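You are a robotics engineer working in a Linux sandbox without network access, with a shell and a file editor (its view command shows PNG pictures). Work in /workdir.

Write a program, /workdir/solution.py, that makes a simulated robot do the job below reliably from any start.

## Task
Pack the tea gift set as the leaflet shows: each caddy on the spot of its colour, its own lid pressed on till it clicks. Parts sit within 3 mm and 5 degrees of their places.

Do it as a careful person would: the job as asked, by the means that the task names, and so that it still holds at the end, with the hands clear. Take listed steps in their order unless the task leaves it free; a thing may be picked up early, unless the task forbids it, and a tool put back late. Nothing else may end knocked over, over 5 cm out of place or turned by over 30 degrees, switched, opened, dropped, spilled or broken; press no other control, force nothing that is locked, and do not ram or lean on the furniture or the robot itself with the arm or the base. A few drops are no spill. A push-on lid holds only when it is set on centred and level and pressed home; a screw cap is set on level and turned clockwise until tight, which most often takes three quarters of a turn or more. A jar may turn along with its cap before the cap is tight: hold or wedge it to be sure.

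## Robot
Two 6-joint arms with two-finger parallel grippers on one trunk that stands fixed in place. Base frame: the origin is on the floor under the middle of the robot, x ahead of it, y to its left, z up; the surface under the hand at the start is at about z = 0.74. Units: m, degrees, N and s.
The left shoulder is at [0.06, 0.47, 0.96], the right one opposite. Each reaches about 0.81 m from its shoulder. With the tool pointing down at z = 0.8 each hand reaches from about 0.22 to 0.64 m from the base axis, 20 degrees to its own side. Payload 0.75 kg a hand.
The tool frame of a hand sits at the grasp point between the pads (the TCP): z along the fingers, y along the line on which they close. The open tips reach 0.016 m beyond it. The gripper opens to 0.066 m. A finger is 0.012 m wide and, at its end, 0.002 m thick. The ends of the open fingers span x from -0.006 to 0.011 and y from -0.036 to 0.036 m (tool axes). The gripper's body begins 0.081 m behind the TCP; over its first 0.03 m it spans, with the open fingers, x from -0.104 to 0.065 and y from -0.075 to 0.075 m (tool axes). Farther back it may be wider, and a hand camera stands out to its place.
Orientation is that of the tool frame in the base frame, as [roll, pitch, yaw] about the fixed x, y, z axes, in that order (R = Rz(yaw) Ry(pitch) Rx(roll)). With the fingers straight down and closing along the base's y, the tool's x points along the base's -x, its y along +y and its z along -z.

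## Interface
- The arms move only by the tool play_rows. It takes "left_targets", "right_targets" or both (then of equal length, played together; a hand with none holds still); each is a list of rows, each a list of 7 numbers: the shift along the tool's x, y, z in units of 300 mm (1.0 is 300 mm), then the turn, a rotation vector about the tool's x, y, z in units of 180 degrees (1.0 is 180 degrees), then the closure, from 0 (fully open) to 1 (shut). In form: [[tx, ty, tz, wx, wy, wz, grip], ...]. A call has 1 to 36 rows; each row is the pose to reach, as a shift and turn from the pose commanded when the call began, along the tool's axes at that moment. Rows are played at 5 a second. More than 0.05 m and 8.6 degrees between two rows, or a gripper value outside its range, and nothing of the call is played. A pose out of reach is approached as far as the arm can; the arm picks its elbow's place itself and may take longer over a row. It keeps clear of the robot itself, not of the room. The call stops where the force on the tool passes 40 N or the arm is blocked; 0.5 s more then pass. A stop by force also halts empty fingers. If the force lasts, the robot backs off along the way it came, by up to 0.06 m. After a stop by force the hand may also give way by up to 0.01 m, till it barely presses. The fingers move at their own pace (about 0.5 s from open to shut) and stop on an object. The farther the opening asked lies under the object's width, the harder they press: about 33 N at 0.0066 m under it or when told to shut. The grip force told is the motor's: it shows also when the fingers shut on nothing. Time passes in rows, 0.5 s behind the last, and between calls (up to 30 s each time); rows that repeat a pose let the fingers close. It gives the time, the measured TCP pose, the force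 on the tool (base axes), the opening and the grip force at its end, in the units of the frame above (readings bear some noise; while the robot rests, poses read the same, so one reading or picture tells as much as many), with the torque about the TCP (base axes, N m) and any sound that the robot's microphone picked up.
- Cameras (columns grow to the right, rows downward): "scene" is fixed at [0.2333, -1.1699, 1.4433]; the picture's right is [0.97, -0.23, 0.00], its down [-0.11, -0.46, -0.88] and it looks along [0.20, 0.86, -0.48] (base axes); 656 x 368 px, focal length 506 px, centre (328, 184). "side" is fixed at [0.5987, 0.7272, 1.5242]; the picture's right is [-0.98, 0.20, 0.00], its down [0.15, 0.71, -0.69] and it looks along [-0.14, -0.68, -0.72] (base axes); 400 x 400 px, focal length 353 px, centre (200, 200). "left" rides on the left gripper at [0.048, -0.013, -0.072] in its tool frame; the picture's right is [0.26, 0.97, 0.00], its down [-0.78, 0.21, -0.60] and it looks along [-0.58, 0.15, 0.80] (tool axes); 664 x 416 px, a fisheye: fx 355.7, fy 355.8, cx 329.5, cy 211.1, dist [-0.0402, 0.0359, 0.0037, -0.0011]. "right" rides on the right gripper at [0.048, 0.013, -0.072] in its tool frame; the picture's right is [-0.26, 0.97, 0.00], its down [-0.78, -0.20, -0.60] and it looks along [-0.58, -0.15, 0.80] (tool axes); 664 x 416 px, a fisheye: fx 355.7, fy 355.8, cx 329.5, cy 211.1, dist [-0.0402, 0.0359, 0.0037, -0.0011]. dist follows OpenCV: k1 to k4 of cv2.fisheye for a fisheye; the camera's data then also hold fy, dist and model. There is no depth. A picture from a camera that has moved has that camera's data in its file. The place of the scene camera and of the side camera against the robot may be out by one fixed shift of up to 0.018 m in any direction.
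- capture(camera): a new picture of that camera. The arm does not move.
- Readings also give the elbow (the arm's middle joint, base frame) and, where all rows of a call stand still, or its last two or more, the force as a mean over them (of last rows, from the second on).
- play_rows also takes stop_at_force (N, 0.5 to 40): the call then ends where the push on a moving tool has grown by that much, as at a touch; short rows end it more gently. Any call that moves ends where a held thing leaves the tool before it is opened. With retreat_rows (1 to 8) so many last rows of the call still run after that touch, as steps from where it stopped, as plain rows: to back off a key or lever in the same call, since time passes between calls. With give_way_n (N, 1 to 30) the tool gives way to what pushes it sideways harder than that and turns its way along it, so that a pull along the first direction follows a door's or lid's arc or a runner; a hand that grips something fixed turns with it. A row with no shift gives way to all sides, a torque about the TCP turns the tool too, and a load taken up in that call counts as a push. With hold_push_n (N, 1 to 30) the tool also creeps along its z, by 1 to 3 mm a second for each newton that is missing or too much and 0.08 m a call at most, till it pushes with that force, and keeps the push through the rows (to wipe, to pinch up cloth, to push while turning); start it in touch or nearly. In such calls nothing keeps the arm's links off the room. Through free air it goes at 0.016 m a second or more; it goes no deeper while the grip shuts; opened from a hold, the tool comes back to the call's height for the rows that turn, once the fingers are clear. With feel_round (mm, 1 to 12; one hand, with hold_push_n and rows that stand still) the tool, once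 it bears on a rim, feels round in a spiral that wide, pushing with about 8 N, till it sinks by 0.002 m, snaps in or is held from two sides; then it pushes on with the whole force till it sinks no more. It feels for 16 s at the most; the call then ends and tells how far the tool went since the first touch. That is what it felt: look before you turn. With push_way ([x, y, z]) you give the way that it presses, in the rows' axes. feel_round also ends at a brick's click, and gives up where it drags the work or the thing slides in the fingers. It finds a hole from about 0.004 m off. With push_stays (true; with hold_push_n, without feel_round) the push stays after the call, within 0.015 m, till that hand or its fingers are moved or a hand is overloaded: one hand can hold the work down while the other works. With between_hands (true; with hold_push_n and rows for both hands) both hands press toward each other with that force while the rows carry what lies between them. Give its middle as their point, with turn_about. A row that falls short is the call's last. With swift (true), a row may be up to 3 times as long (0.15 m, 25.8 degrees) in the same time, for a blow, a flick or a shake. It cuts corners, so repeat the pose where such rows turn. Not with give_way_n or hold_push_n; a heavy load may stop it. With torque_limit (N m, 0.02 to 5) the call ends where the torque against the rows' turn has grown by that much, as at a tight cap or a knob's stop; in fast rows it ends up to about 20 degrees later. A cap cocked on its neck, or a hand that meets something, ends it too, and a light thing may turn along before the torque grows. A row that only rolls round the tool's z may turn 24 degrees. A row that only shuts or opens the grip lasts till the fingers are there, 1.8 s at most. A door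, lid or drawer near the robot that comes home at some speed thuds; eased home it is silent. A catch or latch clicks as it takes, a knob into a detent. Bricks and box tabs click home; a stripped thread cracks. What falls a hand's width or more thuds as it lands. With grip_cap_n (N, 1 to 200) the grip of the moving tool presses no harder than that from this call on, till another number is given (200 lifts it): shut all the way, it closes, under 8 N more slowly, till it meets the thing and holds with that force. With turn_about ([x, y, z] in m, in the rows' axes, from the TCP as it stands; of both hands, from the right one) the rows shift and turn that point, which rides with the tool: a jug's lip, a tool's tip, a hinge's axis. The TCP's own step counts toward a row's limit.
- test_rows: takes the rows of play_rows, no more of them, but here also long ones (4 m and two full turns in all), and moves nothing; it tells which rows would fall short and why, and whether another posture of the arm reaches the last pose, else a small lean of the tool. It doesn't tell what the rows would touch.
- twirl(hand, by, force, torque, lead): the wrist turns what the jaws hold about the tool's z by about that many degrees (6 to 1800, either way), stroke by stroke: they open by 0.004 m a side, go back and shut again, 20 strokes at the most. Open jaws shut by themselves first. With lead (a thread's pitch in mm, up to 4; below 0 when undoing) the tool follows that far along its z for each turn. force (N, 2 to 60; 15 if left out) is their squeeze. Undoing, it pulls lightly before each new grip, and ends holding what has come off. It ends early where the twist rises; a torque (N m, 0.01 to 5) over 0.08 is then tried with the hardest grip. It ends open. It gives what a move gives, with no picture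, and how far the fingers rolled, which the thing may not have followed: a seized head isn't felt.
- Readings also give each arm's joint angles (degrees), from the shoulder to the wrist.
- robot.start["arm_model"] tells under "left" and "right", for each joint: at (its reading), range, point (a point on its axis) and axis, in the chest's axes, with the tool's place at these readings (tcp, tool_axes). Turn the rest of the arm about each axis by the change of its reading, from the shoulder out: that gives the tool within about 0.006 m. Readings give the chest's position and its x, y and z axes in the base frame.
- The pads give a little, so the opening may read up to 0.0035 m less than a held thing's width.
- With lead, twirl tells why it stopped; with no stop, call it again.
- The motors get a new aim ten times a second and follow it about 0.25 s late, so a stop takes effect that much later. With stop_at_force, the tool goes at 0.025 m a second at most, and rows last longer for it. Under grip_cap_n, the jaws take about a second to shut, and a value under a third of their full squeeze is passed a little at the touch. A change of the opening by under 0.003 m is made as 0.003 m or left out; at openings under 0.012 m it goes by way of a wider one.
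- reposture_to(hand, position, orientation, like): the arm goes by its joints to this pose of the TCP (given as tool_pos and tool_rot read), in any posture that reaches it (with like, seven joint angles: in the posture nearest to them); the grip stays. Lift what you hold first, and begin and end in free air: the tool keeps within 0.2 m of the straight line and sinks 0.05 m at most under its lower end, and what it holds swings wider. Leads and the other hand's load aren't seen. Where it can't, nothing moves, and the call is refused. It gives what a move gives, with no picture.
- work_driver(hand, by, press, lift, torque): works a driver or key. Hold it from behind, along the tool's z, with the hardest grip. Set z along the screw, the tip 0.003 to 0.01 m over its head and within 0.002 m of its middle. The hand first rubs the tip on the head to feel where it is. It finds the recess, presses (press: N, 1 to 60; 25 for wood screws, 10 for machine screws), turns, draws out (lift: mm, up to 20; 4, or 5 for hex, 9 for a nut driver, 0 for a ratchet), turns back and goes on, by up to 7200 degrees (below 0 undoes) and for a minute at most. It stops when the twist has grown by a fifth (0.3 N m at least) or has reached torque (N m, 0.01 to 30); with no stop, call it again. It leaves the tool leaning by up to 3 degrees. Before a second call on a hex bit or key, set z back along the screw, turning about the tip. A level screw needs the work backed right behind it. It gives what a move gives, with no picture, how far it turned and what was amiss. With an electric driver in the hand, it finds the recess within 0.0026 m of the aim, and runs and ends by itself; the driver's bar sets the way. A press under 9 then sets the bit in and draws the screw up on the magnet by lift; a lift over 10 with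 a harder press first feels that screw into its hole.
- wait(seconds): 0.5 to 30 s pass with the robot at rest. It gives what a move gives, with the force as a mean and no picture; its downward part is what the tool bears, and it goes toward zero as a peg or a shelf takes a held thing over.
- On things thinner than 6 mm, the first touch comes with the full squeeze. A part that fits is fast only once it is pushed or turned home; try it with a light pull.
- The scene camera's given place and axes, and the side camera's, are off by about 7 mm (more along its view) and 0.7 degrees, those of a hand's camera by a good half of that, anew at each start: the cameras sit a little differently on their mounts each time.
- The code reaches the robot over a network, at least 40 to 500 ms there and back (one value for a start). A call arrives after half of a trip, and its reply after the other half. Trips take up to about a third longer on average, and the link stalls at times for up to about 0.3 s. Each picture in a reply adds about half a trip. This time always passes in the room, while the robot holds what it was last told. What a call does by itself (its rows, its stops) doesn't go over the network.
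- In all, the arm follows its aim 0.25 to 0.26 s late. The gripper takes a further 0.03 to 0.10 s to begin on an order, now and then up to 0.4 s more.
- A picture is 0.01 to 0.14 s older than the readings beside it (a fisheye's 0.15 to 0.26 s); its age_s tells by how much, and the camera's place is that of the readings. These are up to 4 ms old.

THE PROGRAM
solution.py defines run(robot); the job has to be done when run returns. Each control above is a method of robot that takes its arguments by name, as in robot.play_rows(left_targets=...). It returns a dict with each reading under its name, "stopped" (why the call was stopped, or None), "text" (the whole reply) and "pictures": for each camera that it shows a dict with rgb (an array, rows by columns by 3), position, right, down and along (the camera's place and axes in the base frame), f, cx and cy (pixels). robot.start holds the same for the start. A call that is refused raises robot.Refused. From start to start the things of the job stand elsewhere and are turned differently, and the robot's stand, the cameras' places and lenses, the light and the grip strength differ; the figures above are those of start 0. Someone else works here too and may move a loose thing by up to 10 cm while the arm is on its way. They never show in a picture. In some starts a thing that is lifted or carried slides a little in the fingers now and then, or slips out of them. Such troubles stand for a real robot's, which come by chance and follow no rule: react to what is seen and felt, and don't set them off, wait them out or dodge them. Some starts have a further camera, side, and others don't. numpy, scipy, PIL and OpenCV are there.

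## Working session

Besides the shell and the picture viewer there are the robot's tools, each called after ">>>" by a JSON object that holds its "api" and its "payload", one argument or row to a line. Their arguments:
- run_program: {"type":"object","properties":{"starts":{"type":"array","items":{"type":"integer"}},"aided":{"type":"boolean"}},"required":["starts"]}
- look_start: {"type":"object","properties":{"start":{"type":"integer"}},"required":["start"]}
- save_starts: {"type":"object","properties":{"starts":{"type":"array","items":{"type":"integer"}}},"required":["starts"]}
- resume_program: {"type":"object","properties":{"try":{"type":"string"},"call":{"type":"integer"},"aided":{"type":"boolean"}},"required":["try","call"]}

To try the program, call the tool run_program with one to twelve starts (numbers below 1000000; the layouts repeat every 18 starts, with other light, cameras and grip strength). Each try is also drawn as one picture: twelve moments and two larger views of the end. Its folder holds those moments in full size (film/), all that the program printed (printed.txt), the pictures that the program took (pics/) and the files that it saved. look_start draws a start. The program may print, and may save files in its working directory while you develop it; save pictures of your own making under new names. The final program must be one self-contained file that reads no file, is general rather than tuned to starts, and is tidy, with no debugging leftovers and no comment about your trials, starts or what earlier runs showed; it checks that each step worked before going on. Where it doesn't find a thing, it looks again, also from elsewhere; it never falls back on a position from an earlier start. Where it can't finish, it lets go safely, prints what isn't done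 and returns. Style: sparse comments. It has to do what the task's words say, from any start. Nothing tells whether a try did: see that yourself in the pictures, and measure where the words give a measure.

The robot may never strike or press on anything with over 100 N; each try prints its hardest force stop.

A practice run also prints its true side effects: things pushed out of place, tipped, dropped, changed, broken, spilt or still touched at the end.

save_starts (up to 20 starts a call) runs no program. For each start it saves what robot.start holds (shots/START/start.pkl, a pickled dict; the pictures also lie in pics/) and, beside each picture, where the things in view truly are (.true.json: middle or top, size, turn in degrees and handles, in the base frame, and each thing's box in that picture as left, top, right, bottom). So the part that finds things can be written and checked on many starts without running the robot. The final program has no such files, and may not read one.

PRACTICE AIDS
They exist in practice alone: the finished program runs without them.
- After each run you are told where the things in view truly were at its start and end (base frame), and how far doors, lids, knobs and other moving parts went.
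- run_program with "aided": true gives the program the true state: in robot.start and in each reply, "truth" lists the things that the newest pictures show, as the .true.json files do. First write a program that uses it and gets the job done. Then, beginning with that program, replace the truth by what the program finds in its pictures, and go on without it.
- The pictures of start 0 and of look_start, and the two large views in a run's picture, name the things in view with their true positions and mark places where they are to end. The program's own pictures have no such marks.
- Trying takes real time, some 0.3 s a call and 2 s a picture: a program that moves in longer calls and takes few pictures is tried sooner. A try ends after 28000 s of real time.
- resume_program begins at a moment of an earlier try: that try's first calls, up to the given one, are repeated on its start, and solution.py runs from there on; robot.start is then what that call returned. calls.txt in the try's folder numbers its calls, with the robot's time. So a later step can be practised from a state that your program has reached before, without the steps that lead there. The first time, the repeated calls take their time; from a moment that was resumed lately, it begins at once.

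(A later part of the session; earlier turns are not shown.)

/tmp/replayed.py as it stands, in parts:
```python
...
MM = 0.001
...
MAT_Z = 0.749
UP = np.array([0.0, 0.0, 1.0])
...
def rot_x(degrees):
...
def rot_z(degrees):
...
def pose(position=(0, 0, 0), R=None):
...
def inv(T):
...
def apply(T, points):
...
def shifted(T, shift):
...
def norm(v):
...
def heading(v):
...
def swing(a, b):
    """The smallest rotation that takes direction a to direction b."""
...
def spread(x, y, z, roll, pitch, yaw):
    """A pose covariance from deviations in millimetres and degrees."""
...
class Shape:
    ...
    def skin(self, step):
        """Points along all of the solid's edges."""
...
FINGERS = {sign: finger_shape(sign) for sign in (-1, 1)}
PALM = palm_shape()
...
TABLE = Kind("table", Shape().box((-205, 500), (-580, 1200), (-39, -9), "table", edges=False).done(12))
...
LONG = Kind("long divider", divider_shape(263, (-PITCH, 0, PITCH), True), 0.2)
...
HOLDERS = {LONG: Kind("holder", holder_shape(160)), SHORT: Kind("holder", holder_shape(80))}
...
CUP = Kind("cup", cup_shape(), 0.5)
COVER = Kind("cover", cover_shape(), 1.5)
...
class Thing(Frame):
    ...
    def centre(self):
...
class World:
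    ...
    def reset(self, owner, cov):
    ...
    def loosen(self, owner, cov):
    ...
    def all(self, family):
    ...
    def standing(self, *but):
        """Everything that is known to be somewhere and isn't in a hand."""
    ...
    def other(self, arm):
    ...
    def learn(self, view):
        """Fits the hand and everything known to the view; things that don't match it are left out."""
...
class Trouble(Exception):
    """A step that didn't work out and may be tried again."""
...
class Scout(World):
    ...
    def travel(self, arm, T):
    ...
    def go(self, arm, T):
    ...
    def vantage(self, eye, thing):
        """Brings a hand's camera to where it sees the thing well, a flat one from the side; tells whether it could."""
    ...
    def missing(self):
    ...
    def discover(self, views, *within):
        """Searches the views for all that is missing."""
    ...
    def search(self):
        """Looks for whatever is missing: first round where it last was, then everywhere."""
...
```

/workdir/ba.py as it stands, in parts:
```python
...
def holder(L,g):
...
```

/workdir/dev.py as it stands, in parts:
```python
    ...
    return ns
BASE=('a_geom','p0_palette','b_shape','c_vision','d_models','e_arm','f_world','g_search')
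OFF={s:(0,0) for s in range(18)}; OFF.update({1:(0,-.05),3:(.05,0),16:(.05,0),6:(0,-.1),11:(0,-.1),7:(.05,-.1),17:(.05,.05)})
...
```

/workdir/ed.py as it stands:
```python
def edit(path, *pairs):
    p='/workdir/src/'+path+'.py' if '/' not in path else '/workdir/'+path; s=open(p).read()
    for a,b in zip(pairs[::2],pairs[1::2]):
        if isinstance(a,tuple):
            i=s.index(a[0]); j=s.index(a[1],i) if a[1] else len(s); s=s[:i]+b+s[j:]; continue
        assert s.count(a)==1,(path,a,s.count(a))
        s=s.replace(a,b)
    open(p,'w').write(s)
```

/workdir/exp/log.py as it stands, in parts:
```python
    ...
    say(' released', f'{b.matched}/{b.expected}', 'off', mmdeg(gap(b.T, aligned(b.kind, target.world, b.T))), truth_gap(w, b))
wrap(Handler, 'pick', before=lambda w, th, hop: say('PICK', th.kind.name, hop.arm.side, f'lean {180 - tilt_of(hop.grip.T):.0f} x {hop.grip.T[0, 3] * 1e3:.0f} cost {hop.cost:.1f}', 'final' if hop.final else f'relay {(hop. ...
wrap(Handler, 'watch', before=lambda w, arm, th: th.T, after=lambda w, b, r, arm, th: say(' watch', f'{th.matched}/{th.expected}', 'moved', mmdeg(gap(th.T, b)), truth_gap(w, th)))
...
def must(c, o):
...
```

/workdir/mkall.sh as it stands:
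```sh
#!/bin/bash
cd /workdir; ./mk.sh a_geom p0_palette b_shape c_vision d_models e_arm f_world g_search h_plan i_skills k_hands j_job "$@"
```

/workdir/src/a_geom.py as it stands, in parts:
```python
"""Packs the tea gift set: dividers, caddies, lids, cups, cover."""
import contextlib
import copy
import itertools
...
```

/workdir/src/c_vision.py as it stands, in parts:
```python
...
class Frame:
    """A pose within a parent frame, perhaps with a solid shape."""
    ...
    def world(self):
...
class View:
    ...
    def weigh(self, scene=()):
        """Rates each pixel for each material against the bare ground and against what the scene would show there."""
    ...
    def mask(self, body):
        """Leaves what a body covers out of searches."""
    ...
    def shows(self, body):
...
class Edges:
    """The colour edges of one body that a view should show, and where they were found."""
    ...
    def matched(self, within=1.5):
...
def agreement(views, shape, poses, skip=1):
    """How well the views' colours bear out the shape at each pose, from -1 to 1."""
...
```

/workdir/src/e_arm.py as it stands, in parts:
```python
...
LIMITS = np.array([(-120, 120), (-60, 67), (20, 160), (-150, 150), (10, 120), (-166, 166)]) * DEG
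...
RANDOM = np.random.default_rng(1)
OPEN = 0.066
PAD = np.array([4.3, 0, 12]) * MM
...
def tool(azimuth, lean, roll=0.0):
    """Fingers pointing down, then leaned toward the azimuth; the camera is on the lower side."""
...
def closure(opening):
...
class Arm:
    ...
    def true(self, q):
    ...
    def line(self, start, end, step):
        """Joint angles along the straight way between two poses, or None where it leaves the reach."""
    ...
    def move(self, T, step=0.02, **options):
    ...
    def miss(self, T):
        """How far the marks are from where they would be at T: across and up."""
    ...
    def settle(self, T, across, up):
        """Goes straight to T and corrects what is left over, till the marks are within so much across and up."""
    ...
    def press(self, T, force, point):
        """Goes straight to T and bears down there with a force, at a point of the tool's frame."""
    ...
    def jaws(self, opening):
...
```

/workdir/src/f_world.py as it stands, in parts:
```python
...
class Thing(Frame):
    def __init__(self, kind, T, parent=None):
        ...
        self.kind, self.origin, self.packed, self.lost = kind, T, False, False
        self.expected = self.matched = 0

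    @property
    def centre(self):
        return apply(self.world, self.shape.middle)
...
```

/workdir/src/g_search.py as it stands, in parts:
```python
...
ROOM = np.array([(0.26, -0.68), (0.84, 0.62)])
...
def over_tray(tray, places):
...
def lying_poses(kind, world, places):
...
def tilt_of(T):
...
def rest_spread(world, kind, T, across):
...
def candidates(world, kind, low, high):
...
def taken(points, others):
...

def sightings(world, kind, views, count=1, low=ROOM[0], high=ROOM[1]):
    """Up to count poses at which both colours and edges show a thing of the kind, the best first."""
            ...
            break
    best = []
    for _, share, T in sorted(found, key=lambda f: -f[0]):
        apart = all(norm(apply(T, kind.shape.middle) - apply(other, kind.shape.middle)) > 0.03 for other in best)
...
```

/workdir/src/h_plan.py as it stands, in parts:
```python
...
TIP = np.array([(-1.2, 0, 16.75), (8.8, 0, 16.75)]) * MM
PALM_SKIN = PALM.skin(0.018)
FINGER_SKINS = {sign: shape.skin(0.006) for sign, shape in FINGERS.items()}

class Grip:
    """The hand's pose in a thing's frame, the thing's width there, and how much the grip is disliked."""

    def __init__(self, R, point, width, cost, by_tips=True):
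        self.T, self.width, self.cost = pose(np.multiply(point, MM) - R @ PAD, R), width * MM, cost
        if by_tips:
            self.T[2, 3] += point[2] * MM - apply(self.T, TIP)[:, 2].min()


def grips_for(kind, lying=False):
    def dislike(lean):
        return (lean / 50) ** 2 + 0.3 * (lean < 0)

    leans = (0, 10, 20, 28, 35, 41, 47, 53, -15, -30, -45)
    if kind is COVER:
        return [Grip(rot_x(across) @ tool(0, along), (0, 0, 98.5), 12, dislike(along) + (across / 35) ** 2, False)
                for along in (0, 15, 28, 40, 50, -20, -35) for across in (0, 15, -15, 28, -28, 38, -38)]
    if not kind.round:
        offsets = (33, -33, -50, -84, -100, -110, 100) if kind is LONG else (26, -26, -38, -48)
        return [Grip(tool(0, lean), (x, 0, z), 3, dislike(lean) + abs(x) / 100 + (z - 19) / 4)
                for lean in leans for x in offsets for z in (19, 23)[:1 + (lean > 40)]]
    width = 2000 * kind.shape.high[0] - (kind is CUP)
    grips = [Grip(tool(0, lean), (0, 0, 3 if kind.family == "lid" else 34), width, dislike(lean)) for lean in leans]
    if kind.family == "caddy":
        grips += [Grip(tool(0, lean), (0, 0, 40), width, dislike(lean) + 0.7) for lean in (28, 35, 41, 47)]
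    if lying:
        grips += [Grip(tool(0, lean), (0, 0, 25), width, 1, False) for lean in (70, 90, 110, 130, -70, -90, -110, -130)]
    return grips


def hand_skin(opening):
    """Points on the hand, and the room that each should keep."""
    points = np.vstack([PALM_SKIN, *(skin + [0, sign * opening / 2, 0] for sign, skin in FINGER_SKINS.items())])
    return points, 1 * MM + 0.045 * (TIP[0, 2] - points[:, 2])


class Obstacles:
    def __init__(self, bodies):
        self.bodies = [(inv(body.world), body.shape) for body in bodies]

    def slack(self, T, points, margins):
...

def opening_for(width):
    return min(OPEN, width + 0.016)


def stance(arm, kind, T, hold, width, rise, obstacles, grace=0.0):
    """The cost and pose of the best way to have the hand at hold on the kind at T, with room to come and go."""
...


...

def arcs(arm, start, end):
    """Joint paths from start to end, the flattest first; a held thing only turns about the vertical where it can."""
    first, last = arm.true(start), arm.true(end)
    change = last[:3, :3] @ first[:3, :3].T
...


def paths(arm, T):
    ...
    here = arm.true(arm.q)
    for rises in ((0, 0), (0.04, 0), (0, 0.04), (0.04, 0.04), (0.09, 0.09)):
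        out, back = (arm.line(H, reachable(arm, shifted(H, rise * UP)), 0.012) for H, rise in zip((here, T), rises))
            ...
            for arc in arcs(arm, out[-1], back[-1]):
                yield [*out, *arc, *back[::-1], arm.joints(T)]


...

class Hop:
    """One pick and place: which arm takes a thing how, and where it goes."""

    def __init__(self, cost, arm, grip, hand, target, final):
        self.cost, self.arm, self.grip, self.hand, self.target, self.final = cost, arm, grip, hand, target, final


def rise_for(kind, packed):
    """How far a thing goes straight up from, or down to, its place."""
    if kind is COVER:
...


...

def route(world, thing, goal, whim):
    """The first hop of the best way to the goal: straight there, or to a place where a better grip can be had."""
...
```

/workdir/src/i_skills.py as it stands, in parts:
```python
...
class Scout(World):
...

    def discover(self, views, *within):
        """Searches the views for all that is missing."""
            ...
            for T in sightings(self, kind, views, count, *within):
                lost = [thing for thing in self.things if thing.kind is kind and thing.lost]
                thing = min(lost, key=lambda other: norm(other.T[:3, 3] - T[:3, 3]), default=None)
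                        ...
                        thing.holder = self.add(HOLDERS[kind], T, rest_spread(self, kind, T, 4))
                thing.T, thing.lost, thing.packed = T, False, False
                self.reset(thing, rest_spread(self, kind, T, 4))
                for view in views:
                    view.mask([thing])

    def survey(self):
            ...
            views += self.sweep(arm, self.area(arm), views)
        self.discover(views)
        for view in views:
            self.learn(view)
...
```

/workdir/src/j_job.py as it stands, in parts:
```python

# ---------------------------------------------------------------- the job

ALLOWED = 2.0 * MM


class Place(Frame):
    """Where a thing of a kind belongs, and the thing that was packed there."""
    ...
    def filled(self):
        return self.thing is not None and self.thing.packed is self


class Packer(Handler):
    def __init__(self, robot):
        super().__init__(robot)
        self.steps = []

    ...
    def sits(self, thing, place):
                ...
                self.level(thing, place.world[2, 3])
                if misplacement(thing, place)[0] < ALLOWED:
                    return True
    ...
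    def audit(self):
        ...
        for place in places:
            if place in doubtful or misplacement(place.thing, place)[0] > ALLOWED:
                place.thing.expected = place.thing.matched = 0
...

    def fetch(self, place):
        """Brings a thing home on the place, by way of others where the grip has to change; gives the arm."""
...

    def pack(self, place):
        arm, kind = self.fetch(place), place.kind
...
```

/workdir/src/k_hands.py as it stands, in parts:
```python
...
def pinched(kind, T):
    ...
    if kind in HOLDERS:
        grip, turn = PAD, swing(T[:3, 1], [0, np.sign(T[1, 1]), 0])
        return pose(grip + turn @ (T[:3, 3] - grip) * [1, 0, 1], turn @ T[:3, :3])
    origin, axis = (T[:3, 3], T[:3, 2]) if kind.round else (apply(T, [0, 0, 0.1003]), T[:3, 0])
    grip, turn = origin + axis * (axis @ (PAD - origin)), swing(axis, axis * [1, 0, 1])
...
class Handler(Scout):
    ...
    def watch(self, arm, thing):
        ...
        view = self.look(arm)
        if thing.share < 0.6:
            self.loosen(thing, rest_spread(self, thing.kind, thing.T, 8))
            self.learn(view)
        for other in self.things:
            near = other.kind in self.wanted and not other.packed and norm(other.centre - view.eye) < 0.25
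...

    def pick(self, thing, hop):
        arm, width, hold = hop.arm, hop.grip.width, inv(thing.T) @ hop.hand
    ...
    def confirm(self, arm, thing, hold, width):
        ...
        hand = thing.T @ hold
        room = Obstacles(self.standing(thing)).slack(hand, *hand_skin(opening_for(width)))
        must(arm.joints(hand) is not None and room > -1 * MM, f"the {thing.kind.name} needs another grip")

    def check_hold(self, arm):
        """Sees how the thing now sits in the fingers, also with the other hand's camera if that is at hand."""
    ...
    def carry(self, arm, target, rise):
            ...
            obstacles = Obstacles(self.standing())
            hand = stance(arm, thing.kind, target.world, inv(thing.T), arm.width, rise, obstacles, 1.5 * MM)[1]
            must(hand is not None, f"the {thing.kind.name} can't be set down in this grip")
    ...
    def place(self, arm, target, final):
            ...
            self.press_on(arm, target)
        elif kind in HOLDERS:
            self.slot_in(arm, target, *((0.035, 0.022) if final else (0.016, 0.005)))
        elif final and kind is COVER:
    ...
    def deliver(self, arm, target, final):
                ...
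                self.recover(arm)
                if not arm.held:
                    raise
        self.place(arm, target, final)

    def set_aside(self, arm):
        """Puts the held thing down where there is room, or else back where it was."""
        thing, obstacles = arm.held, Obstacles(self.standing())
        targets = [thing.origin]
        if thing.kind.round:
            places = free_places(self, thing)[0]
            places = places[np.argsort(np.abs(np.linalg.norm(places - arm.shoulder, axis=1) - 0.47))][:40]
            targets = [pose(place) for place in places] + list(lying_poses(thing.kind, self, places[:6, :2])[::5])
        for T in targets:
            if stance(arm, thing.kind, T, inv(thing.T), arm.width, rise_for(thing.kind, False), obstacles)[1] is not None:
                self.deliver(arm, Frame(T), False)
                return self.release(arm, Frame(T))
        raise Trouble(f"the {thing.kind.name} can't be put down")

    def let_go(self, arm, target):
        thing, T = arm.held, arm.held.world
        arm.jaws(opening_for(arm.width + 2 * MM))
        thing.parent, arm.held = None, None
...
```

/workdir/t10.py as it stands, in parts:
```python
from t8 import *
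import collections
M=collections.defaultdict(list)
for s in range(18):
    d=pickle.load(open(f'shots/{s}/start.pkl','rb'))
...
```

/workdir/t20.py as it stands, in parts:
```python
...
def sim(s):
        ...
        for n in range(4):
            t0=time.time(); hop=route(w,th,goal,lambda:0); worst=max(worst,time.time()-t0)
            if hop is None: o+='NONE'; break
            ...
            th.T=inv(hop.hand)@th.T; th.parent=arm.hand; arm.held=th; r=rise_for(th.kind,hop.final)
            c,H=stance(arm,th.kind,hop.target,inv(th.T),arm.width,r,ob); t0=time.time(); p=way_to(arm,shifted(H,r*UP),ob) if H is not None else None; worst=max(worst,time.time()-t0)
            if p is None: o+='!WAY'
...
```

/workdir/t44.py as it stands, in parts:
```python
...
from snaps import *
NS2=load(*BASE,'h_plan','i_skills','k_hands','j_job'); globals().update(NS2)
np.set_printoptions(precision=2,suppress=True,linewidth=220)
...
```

```bash
cd /workdir; export OMP_NUM_THREADS=1; python - <<'E'
from ed import edit
edit('g_search',
 ("def sightings(world", "    best = []\n    for _, share, T in sorted(found"),
'''def sightings(world, kind, views, count, low, high, tumbled=False):
    """Up to count poses within a rectangle at which both colours and edges show a thing of the kind, the best first."""
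    found = []

    def try_out(T, handicap=0.0):
        share, T = settle_in(world, kind, views, T)
        if likeliest(kind, views, T) is kind:
            found.append((share + agreement(views, kind.shape, T[None])[0] - handicap, share, T))

    def enough(least):
        return sum(share > least for _, share, _ in found) >= count

    def vacant(poses):
        return poses[~taken(poses[:, :3, :3] @ kind.shape.middle + poses[:, :3, 3], world.standing())]

    for poses in map(vacant, candidates(world, kind, low, high)):
        if len(poses) > 5000:
            poses = poses[np.argsort(-agreement(views, kind.shape, poses, 6))[:4000]]
        middles, scores = poses[:, :3, :3] @ kind.shape.middle + poses[:, :3, 3], agreement(views, kind.shape, poses)
        for _ in range(2 * count + 2):
            if np.any(scores > 0.005) and not enough(0.8):
                best = scores.argmax()
                scores[np.linalg.norm(middles - middles[best], axis=1) < 0.03] = -1
                try_out(poses[best])
        if enough(0.72):
            break
    if tumbled and not enough(0.8):
        for T in vacant(tumbled_poses(kind, views, low, high))[:16]:
            try_out(T, 0.08)
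''')
edit('i_skills',
 ("    def discover(self, views, *within):", "                lost = [thing for"),
'''    def discover(self, views, low=ROOM[0], high=ROOM[1], tumbled=True):
        """Searches the views for all that is missing within a rectangle."""
        low = np.maximum(low, [self.mat.T[0, 3] + TABLE.shape.low[0], ROOM[0, 1]])
        for view in views:
            view.frame.parent.T = view.arm.true(view.q)
            view.weigh([thing for thing in self.standing() if view.shows(thing)])
        for kind, count in self.missing().items():
            for T in sightings(self, kind, views, count, low, np.maximum(high, low + 0.1), tumbled):
''',
 "view.mask([thing])", "view.mask(thing)",
 "        self.discover(views)\n", "        self.discover(views, tumbled=False)\n")
edit('h_plan',
 ("class Grip:", "def hand_skin(opening):"),
'''class Grip:
    """The hand's pose in a thing's frame, the thing's width there, and how much the grip is disliked."""

    def __init__(self, R, point, width, cost, by_tips=True, frame=pose()):
        T = pose(np.multiply(point, MM) - R @ PAD, R)
        if by_tips:
            T[2, 3] += point[2] * MM - apply(T, TIP)[:, 2].min()
        self.T, self.width, self.cost = frame @ T, width * MM, cost
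        self.by_edges = abs(self.T[2, 1]) > 0.99


def grips_for(kind, tumbled=False):
    def dislike(lean):
        return (lean / 50) ** 2 + 0.3 * (lean < 0)

    leans = (0, 10, 20, 28, 35, 41, 47, 53, -15, -30, -45)
    if kind is COVER:
        return [Grip(rot_x(across) @ tool(0, along), (0, 0, 98.5), 12, dislike(along) + (across / 35) ** 2, False)
                for along in (0, 15, 28, 40, 50, -20, -35) for across in (0, 15, -15, 28, -28, 38, -38)]
    if not kind.round:
        offsets = (33, -33, -50, -84, -100, -110, 100) if kind is LONG else (26, -26, -38, -48)
        grips = [Grip(tool(0, lean), (x, 0, z), 3, dislike(lean) + abs(x) / 100 + (z - 19) / 4)
                 for lean in leans for x in offsets for z in (19, 23)[:1 + (lean > 40)]]
        flat = pose(kind.shape.middle, rot_x(90))
        return grips + [Grip(tool(0, lean), (x, 0, 3.5), 31.7, 1 + 3 * dislike(lean) + abs(x) / 200, frame=flat)
                        for lean in (0, 15, 28, 40, -20) for x in ((40, 95, -40, -95) if kind is LONG else (42, -42))
                        if tumbled]
    width, lid = 2000 * kind.shape.high[0] - (kind is CUP), kind.family == "lid"
    grips = [Grip(tool(0, lean), (0, 0, 3 if lid else 34), width, dislike(lean)) for lean in leans]
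    if kind.family == "caddy":
        grips += [Grip(tool(0, lean), (0, 0, 40), width, dislike(lean) + 0.7) for lean in (28, 35, 41, 47)]
    if tumbled:
        grips += [Grip(tool(0, lean), (0, 0, 7 if lid else 25), width, 1, False)
                  for lean in (70, 90, 110, 130, -70, -90, -110, -130)]
        upended = pose(kind.height * UP, rot_x(180))
        grips += [Grip(tool(0, lean), (0, 0, 3 if lid else 18), width, 1.5, frame=upended) for lean in (0, 20, 35, 47)]
    return grips


''',
 "def opening_for(width):\n    return min(OPEN, width + 0.016)", "def opening_for(width, spare=0.016):\n    return min(OPEN, width + spare)",
 "def stance(arm, kind, T, hold, width, rise,", "def stance(arm, kind, T, hold, opening, rise,",
 "hand_skin(opening_for(width))\n    for cost, hand", "hand_skin(opening)\n    for cost, hand",
 ("def arcs(arm, start, end):", "    first, last = arm.true(start)"),
'''def arcs(arm, start, end, steady):
    """Joint paths from start to end, the flattest first; on steady ones the hand tips no more than it has to."""
''',
 "        if not arm.held:\n            if np.all((path > LIMITS", "        if not steady:\n            if np.all((path > LIMITS",
 ("    for rises in ((0, 0), (0.04, 0)", "                yield [*out, *arc"),
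'''    for steady, rises in itertools.product((True, False) if arm.held else (False,),
                                           ((0, 0), (0.04, 0), (0, 0.04), (0.04, 0.04), (0.09, 0.09))):
        out, back = (arm.line(H, reachable(arm, shifted(H, rise * UP)), 0.012) for H, rise in zip((here, T), rises))
        if out and back:
            for arc in arcs(arm, out[-1], back[-1], steady):
''',
 ("class Hop:", "def rise_for("),
'''class Hop:
    """One pick and place: which arm takes a thing how, where it goes, and in which grips the other arm may take over."""

    def __init__(self, cost, arm, grip, hand, target, final, onward=()):
        self.cost, self.arm, self.grip, self.hand = cost, arm, grip, hand
        self.target, self.final, self.onward = target, final, onward


''',
 ("def route(world", None),
'''def meetings(world, giver, thing, hold, width, grips):
    """Ways for the other hand to take over a thing in free air: its pose, the grip and that hand's hold; the best first."""
    taker, obstacles = world.other(giver), Obstacles(world.standing(thing))
    fingers = [Frame(hold @ pose([0, sign * opening_for(width) / 2, 0]), None, FINGERS[sign]) for sign in (-1, 1)]
    hand = Obstacles([Frame(hold, None, PALM), *fingers])
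    holds = [(grip, pose(R=rot_z(yaw)) @ grip.T) for grip in grips for yaw in range(0, 360, 30 if thing.kind.round else 180)]
    holds = [(grip, H) for grip, H in holds
             if all(hand.slack(backed(H, back), *hand_skin(opening_for(grip.width))) > 6 * MM for back in (0, 0.04))]
    options, load = [], thing.shape.skin(0.03)
    for _ in range(1500 * bool(holds)):
        turn, lean, roll, *place = RANDOM.uniform((-70, 0, -180, 0.38, -0.08, 0.87), (70, 80, 180, 0.5, 0.08, 0.97))
        T = pose(place, tool(heading(place - giver.shoulder) + turn, lean, roll)) @ inv(hold)
        for k in RANDOM.permutation(len(holds))[:12]:
            grip, H = holds[k]
            joints = [arm.joints(T @ at, 0.01) for arm, at in ((giver, hold), (taker, H), (taker, backed(H, 0.07)))]
            if any(q is None for q in joints):
                break
            apart = giver.sign * (backed(T @ hold, 0.2) - backed(T @ H, 0.2))[1, 3]
            options.append((sum(map(awkwardness, joints)) + grip.cost + 8 * place[2] - 4 * apart, T, grip, H))
    for _, T, grip, H in sorted(options, key=lambda option: option[0]):
        if min(obstacles.slack(T, load, 0 * load[:, 0]), *(obstacles.slack(T @ at, *hand_skin(OPEN)) for at in (hold, H))) > 0.018:
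            yield T, grip, H


class Routes:
    """The ways in which a thing can get to its goal."""

    def __init__(self, world, thing, goal, whim, spare):
        self.world, self.thing, self.goal, self.tumbled = world, thing, goal, tilt_of(thing.T) > 45
        self.obstacles = Obstacles(world.standing(thing))
        self.keys = list(itertools.product(world.arms, grips_for(thing.kind, self.tumbled)))
        self.dislike = {key: key[1].cost + RANDOM.uniform(0, whim) for key in self.keys}
        self.there = self.rated(goal, self.keys, True)
        self.here = self.rated(thing.T, self.keys, over_tray(world.tray, thing.centre[:2]), spare)

    def rated(self, T, keys, packed=False, spare=0.016):
        """The cost and the hand's pose for each arm and grip that works on the thing at T, the best first."""
        kind = self.thing.kind
        rating = {(arm, grip): stance(arm, kind, T, grip.T, opening_for(grip.width, spare), rise_for(kind, packed),
                                      self.obstacles) for arm, grip in keys}
        return dict(sorted(((key, value) for key, value in rating.items() if value[1] is not None),
                           key=lambda item: item[1][0] + self.dislike[item[0]]))

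    def best(self):
        """The first hop of the best way."""
        here, there, round_ = self.here, self.there, self.thing.kind.round
        hops = [Hop(here[key][0] + there[key][0] + self.dislike[key], *key, here[key][1], self.goal, True)
                for key in here if key in there and not (round_ and self.tumbled)]
        if round_ and here and there and all(hop.cost >= 1.6 for hop in hops):
            hops += self.relays(bool(hops))
        return min(hops, key=lambda hop: hop.cost, default=None) or next(self.handovers(), None)

    def relays(self, optional):
        """Hops to places where a better grip can be had."""
        here, there, kind = self.here, self.there, self.thing.kind
        places, room = free_places(self.world, self.thing)
        strain = sum(np.maximum(np.linalg.norm(places - next(iter(keys))[0].shoulder, axis=1) - 0.58, 0) ** 2
                     for keys in (here, there))
        righting = [key for key in here if tilt_of(key[1].T) > 120]
        hops, tried = [], []
        for place in places[np.argsort(20 * strain - 10 * room + 0.3 * np.linalg.norm(places - self.thing.centre, axis=1))]:
            if len(tried) == (5 if optional or hops else 14) or (kind.family == "lid" and not righting):
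                break
            if any(norm(place - other) < 0.04 for other in tried):
                continue
            tried.append(place)
            if righting:
                targets, firsts, seconds = [pose(place)], righting[:6], list(there)[:3]
            else:
                targets = lying_poses(kind, self.world, place[None, :2])[::3]
                firsts, seconds = list(here)[:3], [key for key in self.keys if 115 < tilt_of(key[1].T) < 140]
            for target in targets:
                put, taken_up = self.rated(target, firsts), self.rated(target, seconds)
                onward = [value[0] + self.dislike[key] + there.get(key, [0])[0] for key, value in taken_up.items()]
                hops += [Hop(cost + here[key][0] + 0.5 * self.dislike[key] + min(onward) + 1.5, *key, here[key][1], target, False)
                         for key, (cost, _) in put.items() if onward]
        return hops

    def handovers(self):
        """Hops in which the other hand takes the thing over, to its goal or to where it can stand for now."""
        thing = self.thing
        for target in (self.goal, *resting_places(self.world, thing)[:6]):
            onward = self.there if target is self.goal else self.rated(target, self.keys)
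            for giver, grip in list(self.here)[:8]:
                grips = [key[1] for key in onward if key[0] is not giver and tilt_of(key[1].T) > 120]
                if next(meetings(self.world, giver, thing, grip.T, grip.width, grips), None):
                    yield Hop(0, giver, grip, self.here[giver, grip][1], target, target is self.goal, grips)
''')
E
```

```text
(no output)
```

```bash
cd /workdir; export OMP_NUM_THREADS=1; python - <<'E'
from ed import edit
edit('h_plan',
 ("class Hop:", "def rise_for("),
'''# One pick and place; onward lists the grips in which the other hand is to take the thing over.
Hop = collections.namedtuple("Hop", "cost arm grip hand opening target final onward")


''',
 ("def meetings(world", None),
'''def resting_places(world, thing, arm):
    """Poses in which the thing can stand for now, those handiest for the arm first."""
    if not thing.kind.round:
        return [thing.holder.T if thing.kind in HOLDERS else thing.origin]
    places = free_places(world, thing)[0]
    return [pose(place) for place in places[np.argsort(np.abs(np.linalg.norm(places - arm.shoulder, axis=1) - 0.47))]]


def meetings(world, giver, thing, hold, width, grips):
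    """Ways for the other hand to take a thing over in free air: its pose, the grip and that hand's hold; the best first."""
    taker, obstacles = world.other(giver), Obstacles(world.standing(thing))
    fingers = [Frame(hold @ pose([0, sign * opening_for(width) / 2, 0]), None, FINGERS[sign]) for sign in (-1, 1)]
    hand = Obstacles([Frame(hold, None, PALM), *fingers])
    holds = [(grip, pose(R=rot_z(yaw)) @ grip.T) for grip in grips for yaw in range(0, 360, 30 if thing.kind.round else 180)]
    holds = [(grip, H) for grip, H in holds
             if all(hand.slack(backed(H, back), *hand_skin(opening_for(grip.width))) > 6 * MM for back in (0, 0.04))]
    options, load = [], thing.shape.skin(0.03)
    for turn, lean, roll, *place in RANDOM.uniform((-70, 0, -180, 0.38, -0.08, 0.87), (70, 80, 180, 0.5, 0.08, 0.97), (2500, 6)):
        T = pose(place, tool(heading(place - giver.shoulder) + turn, lean, roll)) @ inv(hold)
        given = giver.joints(T @ hold, 0.01)
        for k in RANDOM.permutation(len(holds))[:0 if given is None else 12]:
            grip, H = holds[k]
            taken_at = [taker.joints(backed(T @ H, back), 0.01) for back in (0, 0.07)]
            if all(q is not None for q in taken_at):
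                apart = giver.sign * (backed(T @ hold, 0.2) - backed(T @ H, 0.2))[1, 3]
                options.append((sum(map(awkwardness, [given, *taken_at])) + grip.cost + 8 * place[2] - 4 * apart, T, grip, H))
    for _, T, grip, H in sorted(options, key=lambda option: option[0]):
        rooms = [obstacles.slack(T, load, np.zeros(len(load))), *(obstacles.slack(T @ at, *hand_skin(OPEN)) for at in (hold, H))]
        if min(rooms) > 0.018:
            yield T, grip, H


class Routes:
    """The ways in which a thing can get to a goal; spare is the room between it and the fingers that come for it."""

    def __init__(self, world, thing, goal, whim=0.0, spare=SPARE):
        self.world, self.thing, self.goal, self.spare = world, thing, goal, spare
        self.obstacles, self.tumbled = Obstacles(world.standing(thing)), tilt_of(thing.T) > 45
        self.keys = list(itertools.product(world.arms, grips_for(thing.kind, self.tumbled)))
        self.dislike = {key: key[1].cost + RANDOM.uniform(0, whim) for key in self.keys}
        self.there = self.rated(goal, self.keys, True)
        self.here = self.rated(thing.T, self.keys, over_tray(world.tray, thing.centre[:2]), spare)

    def rated(self, T, keys, packed=False, spare=SPARE):
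        """The cost and the hand's pose for each arm and grip that works on the thing at T, the best first."""
        kind = self.thing.kind
        rating = {(arm, grip): stance(arm, kind, T, grip.T, opening_for(grip.width, spare), rise_for(kind, packed),
                                      self.obstacles) for arm, grip in keys}
        return dict(sorted(((key, value) for key, value in rating.items() if value[1] is not None),
                           key=lambda item: item[1][0] + self.dislike[item[0]]))

    def hop(self, key, cost, target, onward=()):
        arm, grip = key
        return Hop(cost + self.here[key][0], arm, grip, self.here[key][1], opening_for(grip.width, self.spare),
                   target, target is self.goal, onward)

    def best(self):
        """The first hop of the best way, or None."""
        is_round = self.thing.kind.round
        hops = [self.hop(key, cost + self.dislike[key], self.goal) for key, (cost, _) in self.there.items()
                if key in self.here and not (is_round and self.tumbled)]
        if is_round and self.here and self.there and all(hop.cost >= 1.6 for hop in hops):
            hops += self.relays(bool(hops))
        return min(hops, key=lambda hop: hop.cost, default=None) or next(self.handovers(), None)

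    def relays(self, optional):
        """Hops to places where a better grip can be had."""
        here, there, thing = self.here, self.there, self.thing
        places, room = free_places(self.world, thing)
        strain = sum(np.maximum(np.linalg.norm(places - next(iter(keys))[0].shoulder, axis=1) - 0.58, 0) ** 2
                     for keys in (here, there))
        righting = [key for key in here if key[1].from_above]
        hops, tried = [], []
        for place in places[np.argsort(20 * strain - 10 * room + 0.3 * np.linalg.norm(places - thing.centre, axis=1))]:
            if len(tried) >= (5 if optional or hops else 14) or (thing.kind.family == "lid" and not righting):
                break
            if any(norm(place - other) < 0.04 for other in tried):
                continue
            tried.append(place)
            if righting:
                targets, firsts, seconds = [pose(place)], righting[:6], list(there)[:3]
            else:
                targets = lying_poses(thing.kind, self.world, place[None, :2])[::3]
                firsts, seconds = list(here)[:3], [key for key in self.keys if 115 < tilt_of(key[1].T) < 140]
            for target in targets:
                put, taken_up = self.rated(target, firsts), self.rated(target, seconds)
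                later = [cost + self.dislike[key] + there.get(key, [0])[0] for key, (cost, _) in taken_up.items()]
                hops += [self.hop(key, cost + 0.5 * self.dislike[key] + min(later) + 1.5, target)
                         for key, (cost, _) in put.items() if later]
        return hops

    def handovers(self):
        """Hops in which the other hand takes the thing over, to the goal or else to a resting place."""
        for final, (giver, grip) in itertools.product((True, False), list(self.here)[:6]):
            taker = self.world.other(giver)
            keys = [key for key in self.keys if key[0] is taker and key[1].from_above]
            for target in [self.goal] if final else resting_places(self.world, self.thing, taker)[:3]:
                onward = [key[1] for key in self.rated(target, keys, final)]
                if next(meetings(self.world, giver, self.thing, grip.T, grip.width, onward), None):
                    yield self.hop((giver, grip), 0, target, onward)
''',
 "        self.by_edges = abs(self.T[2, 1]) > 0.99", "        self.from_above, self.by_edges = tilt_of(self.T) > 120, abs(self.T[2, 1]) > 0.99",
 "def opening_for(width, spare=0.016):", "def opening_for(width, spare=SPARE):",
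 "PALM_SKIN = PALM", "SPARE = 16 * MM\nPALM_SKIN = PALM")
edit('a_geom', "import contextlib\n", "import collections\nimport contextlib\n")
edit('k_hands',
 ("        grip, turn = PAD, swing(T[:3, 1]", "    origin, axis = (T[:3, 3]"),
'''        across, middle = T[:3, np.abs(T[1, :3]).argmax()], kind.shape.middle
        turn = swing(across, [0, np.sign(across[1]), 0])
        return pose(PAD + turn @ (apply(T, middle) - PAD) * [1, 0, 1], turn @ T[:3, :3]) @ pose(-middle)
''',
 ("        if thing.share < 0.6:\n            self.loosen(thing, rest", "        for other in self.things:"),
'''        if thing.kind in HOLDERS and tilt_of(thing.T) > 30:
            self.tell_top(view, thing)
        if thing.share < 0.6:
            self.loosen(thing, rest_spread(self, thing.kind, thing.T, 8))
            self.learn(view)
''',
 ("    def pick(self, thing, hop):", "    def check_hold("),
'''    def tell_top(self, view, thing):
        """Only its notches show which way up a fallen divider is."""
        middle, scene = thing.shape.middle, self.scene(view)
        turned = Thing(thing.kind, thing.T @ pose(middle, rot_x(180)) @ pose(-middle))
        edges = Edges(view, turned, [turned, *(other for other in scene if other is not thing)], 3)
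        thing.doubts += edges.matched() - Edges(view, thing, scene, 3).matched()
        if thing.doubts > 0:
            thing.T, thing.doubts = turned.T, -thing.doubts
            self.reset(thing, rest_spread(self, thing.kind, thing.T, 2))
            self.learn(view)

    def pick(self, thing, hop):
        arm, hold, top_way = hop.arm, inv(thing.T) @ hop.hand, thing.T[:3, 2]
        if thing.kind in HOLDERS and self.vantage(arm, thing):
            self.watch(arm, thing)
        top = apply(thing.T, thing.shape.skin(0.05))[:, 2].max()
        depth = max(0.012, (top - apply(hop.hand, TIP)[:, 2].min() + 5 * MM) / -hop.hand[2, 2])
        far = backed(hop.hand, min(depth + 0.03, 0.075))
        far[2, 3] += max(0.0, MAT_Z + 0.07 - apply(far, TIP)[:, 2].min())
        arm.grip = closure(OPEN if thing.kind.round else hop.opening + 0.015)
        self.travel(arm, reachable(arm, far))
        self.confirm(thing, hop, hold, top_way)
        arm.grip, arm.low = closure(hop.opening), True
        must(arm.move(reachable(arm, backed(thing.T @ hold, min(depth, 0.05)))), "the approach was stopped")
        self.confirm(thing, hop, hold, top_way)
        must(arm.settle(thing.T @ hold, 1.3 * MM, 1.5 * MM), "the approach was stopped")
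        must(norm(arm.miss(thing.T @ hold)) < 4 * MM, "the fingers met something")
        if hop.grip.by_edges:
            must(arm.press(backed(thing.T @ hold, -5 * MM), 2, PAD), "the approach was stopped")
        rise, thing.origin = rise_for(thing.kind, over_tray(self.tray, thing.centre[:2])), thing.T
        self.grasp(arm, thing, hop.grip.width)
        must(arm.move(reachable(arm, shifted(arm.hand.T, rise * UP)), 0.012), "the lift was stopped")
        arm.low = False
        self.check_hold(arm)

    def confirm(self, thing, hop, hold, top_way):
        """Looks at the thing again and makes sure that the planned grip still suits it."""
        self.watch(hop.arm, thing)
        hand = thing.T @ hold
        room = Obstacles(self.standing(thing)).slack(hand, *hand_skin(hop.opening))
        must(hop.arm.joints(hand) is not None and room > -1 * MM and thing.T[:3, 2] @ top_way > 0,
             f"the {thing.kind.name} needs another grip")

    def grasp(self, arm, thing, width):
        arm.jaws(width - 0.008)
        must(abs(arm.width - width) < min(6 * MM, 0.8 * width), f"the fingers missed the {thing.kind.name}")
        thing.T, thing.parent, thing.packed = pinched(thing.kind, inv(arm.hand.T) @ thing.world), arm.hand, False
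        arm.held, arm.span = thing, arm.width
        self.reset(thing, slide_spread(thing, 0.4))

    def hand_over(self, giver, grips):
        """Passes the held thing to the other hand, which takes it in one of the grips."""
        thing, taker, obstacles = giver.held, self.other(giver), Obstacles(self.standing())
        ways = itertools.islice(meetings(self, giver, thing, inv(thing.T), giver.width, grips), 8)
        T, grip, hold = next((way for way in ways if way_to(giver, way[0] @ inv(thing.T), obstacles)), [None] * 3)
        must(grip, f"the {thing.kind.name} can't be handed over")
        self.travel(giver, T @ inv(thing.T))
        self.loosen(thing, spread(2, 2, 2, 2, 2, 2))
        if self.vantage(taker, thing):
            self.check_hold(giver)
        taker.grip = closure(opening_for(grip.width))
        self.go(taker, backed(thing.world @ hold, 0.065))
        taker.low = True
        for back in (0.035, 0):
            self.check_hold(giver)
            must(taker.settle(backed(thing.world @ hold, back), 1.5 * MM, 1.5 * MM), "the approach was stopped")
        self.grasp(taker, thing, grip.width)
        giver.held, giver.low, taker.low = None, True, False
        giver.jaws(opening_for(giver.width))
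        self.withdraw(giver)
        self.loosen(thing, slide_spread(thing))
        self.check_hold(taker)
        return taker

''',
 "stance(arm, thing.kind, target.world, inv(thing.T), arm.width, rise, obstacles, 1.5 * MM)", "stance(arm, thing.kind, target.world, inv(thing.T), opening_for(arm.width), rise, obstacles, 1.5 * MM)",
 "        elif kind in HOLDERS:\n", "        elif kind in HOLDERS and tilt_of(target.world) < 5:\n",
 ("    def set_aside(self, arm):", "    def let_go("),
'''    def set_aside(self, arm):
        """Stands the held thing where there is room, or failing that lays it down as it is."""
        thing, obstacles = arm.held, Obstacles(self.standing())
        targets, R = resting_places(self, thing, arm)[:40], thing.world[:3, :3]
        load = thing.shape.skin(0.015)
        foot = [*(R @ thing.shape.middle)[:2], (load @ R[2]).min()]
        laid = [pose(place - foot, R) for place in RANDOM.permutation(free_places(self, thing)[0])]
        laid = [T for T in laid if obstacles.slack(shifted(T, 8 * MM * UP), load, np.zeros(len(load))) > 7 * MM]
        for k, T in enumerate(targets + laid):
            if stance(arm, thing.kind, T, inv(thing.T), opening_for(arm.width), 0.03, obstacles, yaws=k < len(targets))[1] is not None:
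                self.deliver(arm, Frame(T), False)
                self.release(arm, Frame(T))
                thing.lost = k >= len(targets)
                return
        raise Trouble(f"the {thing.kind.name} can't be put down")

''',
 "0.03, obstacles, yaws=k < len(targets))", "0.03, obstacles)")
edit('f_world', "        self.expected = self.matched = 0\n\n    @property\n    def centre", "        self.expected = self.matched = self.doubts = 0\n\n    @property\n    def centre")
edit('i_skills', "thing.T, thing.lost, thing.packed = T, False, False", "thing.T, thing.lost, thing.packed, thing.doubts = T, False, False, 0")
edit('j_job',
 ("    def fetch(self, place):", "    def pack(self, place):"),
'''    def transfer(self, thing, hop, target):
        """Takes the thing to the hop's end, or home on the target if one is given; gives the arm that holds it."""
        self.pick(thing, hop)
        arm = self.hand_over(hop.arm, hop.onward) if hop.onward else hop.arm
        self.deliver(arm, target or Frame(hop.target), bool(target))
        if not target:
            self.release(arm, Frame(hop.target))
        return arm

    def make_room(self, thing):
        """Moves a loose neighbour of the thing farther off; tells whether there was one."""
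        for other in sorted(self.standing(thing), key=lambda other: norm(other.centre - thing.centre)):
            if other.kind.round and not other.packed and norm(other.centre - thing.centre) < 0.1 + thing.shape.radius:
                places = sorted(free_places(self, other)[0], key=lambda place: norm(place - other.centre))
                for place in [place for place in places if norm(place - thing.centre) > 0.12 + thing.shape.radius][:12:4]:
                    hop = Routes(self, other, pose(place), 0, SPARE / 2).best()
                    if hop:
                        return self.transfer(other, hop, None)
        return False

    def fetch(self, place):
        """Brings a thing home on the place, by way of others where the grip has to change; gives the arm."""
        kind = place.kind
        target = Frame(pose(place.T[:3, 3]), place.parent.thing) if kind.family == "lid" else place
        for _ in range(6):
            if any(thing.lost for thing in self.things) or kind in self.missing():
                self.search()
            loose = [thing for thing in self.things if thing.kind is kind and not (thing.packed or thing.lost)]
            must(loose, f"the {kind.name} is not to be seen")
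            loose.sort(key=lambda thing: norm(thing.T[:3, 3] - target.world[:3, 3]))
            for thing, spare in itertools.product(loose, (SPARE, 6 * MM)):
                hop = Routes(self, thing, target.world, 0.2 * place.failures, spare).best()
                if hop:
                    arm = self.transfer(thing, hop, target if hop.final else None)
                    if hop.final:
                        return arm
                    break
            else:
                loose[0].lost = not self.make_room(loose[0])
                must(not loose[0].lost, f"there is no way to pack the {kind.name}")
        raise Trouble(f"the {kind.name} doesn't get to its place")

''',
 "ALLOWED = 2.0 * MM\n\n\n", "",
 "# ---------------------------------------------------------------- the job\n\n", "# ---------------------------------------------------------------- the job\n\n",
 "        return self.thing is not None and self.thing.packed is self\n",
 '''        return self.thing is not None and self.thing.packed is self

    @property
    def allowed(self):
        """How far off the thing may sit."""
        return min(2.0 + 0.2 * self.failures, 2.7) * MM
''',
 "[0] < ALLOWED:", "[0] < place.allowed:", "[0] > ALLOWED:", "[0] > place.allowed:")
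edit('./exp/log.py', "'final' if hop.final else", "'HANDOVER' * bool(hop.onward), f'open {hop.opening * 1e3:.0f} tilt {tilt_of(th.T):.0f}', 'final' if hop.final else")
edit('./t20.py', "hop=route(w,th,goal,lambda:0)", "hop=Routes(w,th,goal).best()", "inv(th.T),arm.width,r,ob)", "inv(th.T),opening_for(arm.width),r,ob)")
E
./mkall.sh; (python t20.py 0 3 7 > /tmp/a.txt &  python t20.py 9 17 1 > /tmp/b.txt; wait); cat /tmp/a.txt /tmp/b.txt | cut -c1-330
```

```text
2338 solution.py
0 div:r20(0.8) div:r20(0.7) div:l20(0.5) div:r10(0.4) cad:l35(0.6) cad:l0(1.8)r28(0.3) cad:l20(0.2) cad:l0(1.7)r20(0.2) lid:l35(0.9) lid:l47(1.5) lid:l20(0.2) cup:l20(0.2) cup:l35(0.7) cup:l10(0.2) cup:l0(1.7)r20(0.2) cov:r31(0.7) [10s 0.7]
3 div:r28(1.7) div:r35(1.3) div:l28(0.9) div:r20(0.5) cad:l47(1.2) cad:l0(2.1)r35(0.6) cad:l35(0.5) cad:l0(1.8)r28(0.3) lid:l47(1.2) lid:l0(2.1)r35(0.6) lid:l35(0.6) cup:l28(0.5) cup:l41(1.5) cup:l130(3.8)l41(2.2)l20(0.2) cup:r35(0.7) cov:r39(1.1) [9s 1.1]
7 div:r20(0.7) div:r28(0.8) div:r10(0.5) div:r0(0.4) cad:l53(2.5) cad:l10(2.0)r28(0.5) cad:r20(0.2) cad:r41(1.3) lid:l53(1.9) lid:l10(1.9)r28(0.4) lid:l10(1.7)r20(0.2) cup:r35(0.5) cup:l20(1.8)r20(0.2) cup:r20(0.2) cup:l41(2.4)r10(0.1) cov:r21(0.4) [12s 0.6]
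9 div:r10(1.1) div:r20(0.7) div:l20(0.5) div:r10(0.4) cad:l35(0.6) cad:r28(0.3) cad:l20(0.2) cad:l0(1.7)r20(0.2) lid:l35(0.8) lid:l45(1.8) lid:l20(0.2) cup:l20(0.2) cup:l35(0.7) cup:l41(2.2)l10(0.1) cup:l20(1.7)r10(0.1) cov:r31(0.7) [10s 0.9]
17 div:r41(3.0) div:l35(1.2) div:r35(1.0) div:l20(0.5) cad:l47(1.4) cad:l35(0.7) cad:l0(2.0)r35(0.5) cad:l28(0.4) lid:l47(1.3) lid:l35(0.6) lid:l28(0.4) cup:l35(0.7) cup:l20(0.2) cup:r35(0.9) cup:l35(2.1)l10(0.1) cov:r46(2.2) [6s 0.6]
1 div:r10(0.5) div:r28(0.9) div:r10(0.4) div:r0(0.3) cad:l28(0.5) cad:l41(1.9) cad:l0(1.7)r20(0.2) cad:l0(1.7)r20(0.2) lid:l28(0.4) lid:l41(0.9) lid:l0(1.9)r20(0.3) cup:l35(2.1)l20(0.2) cup:l28(0.3) cup:r10(0.1) cup:r10(0.1) cov:r21(0.4) [9s 0.6]
```

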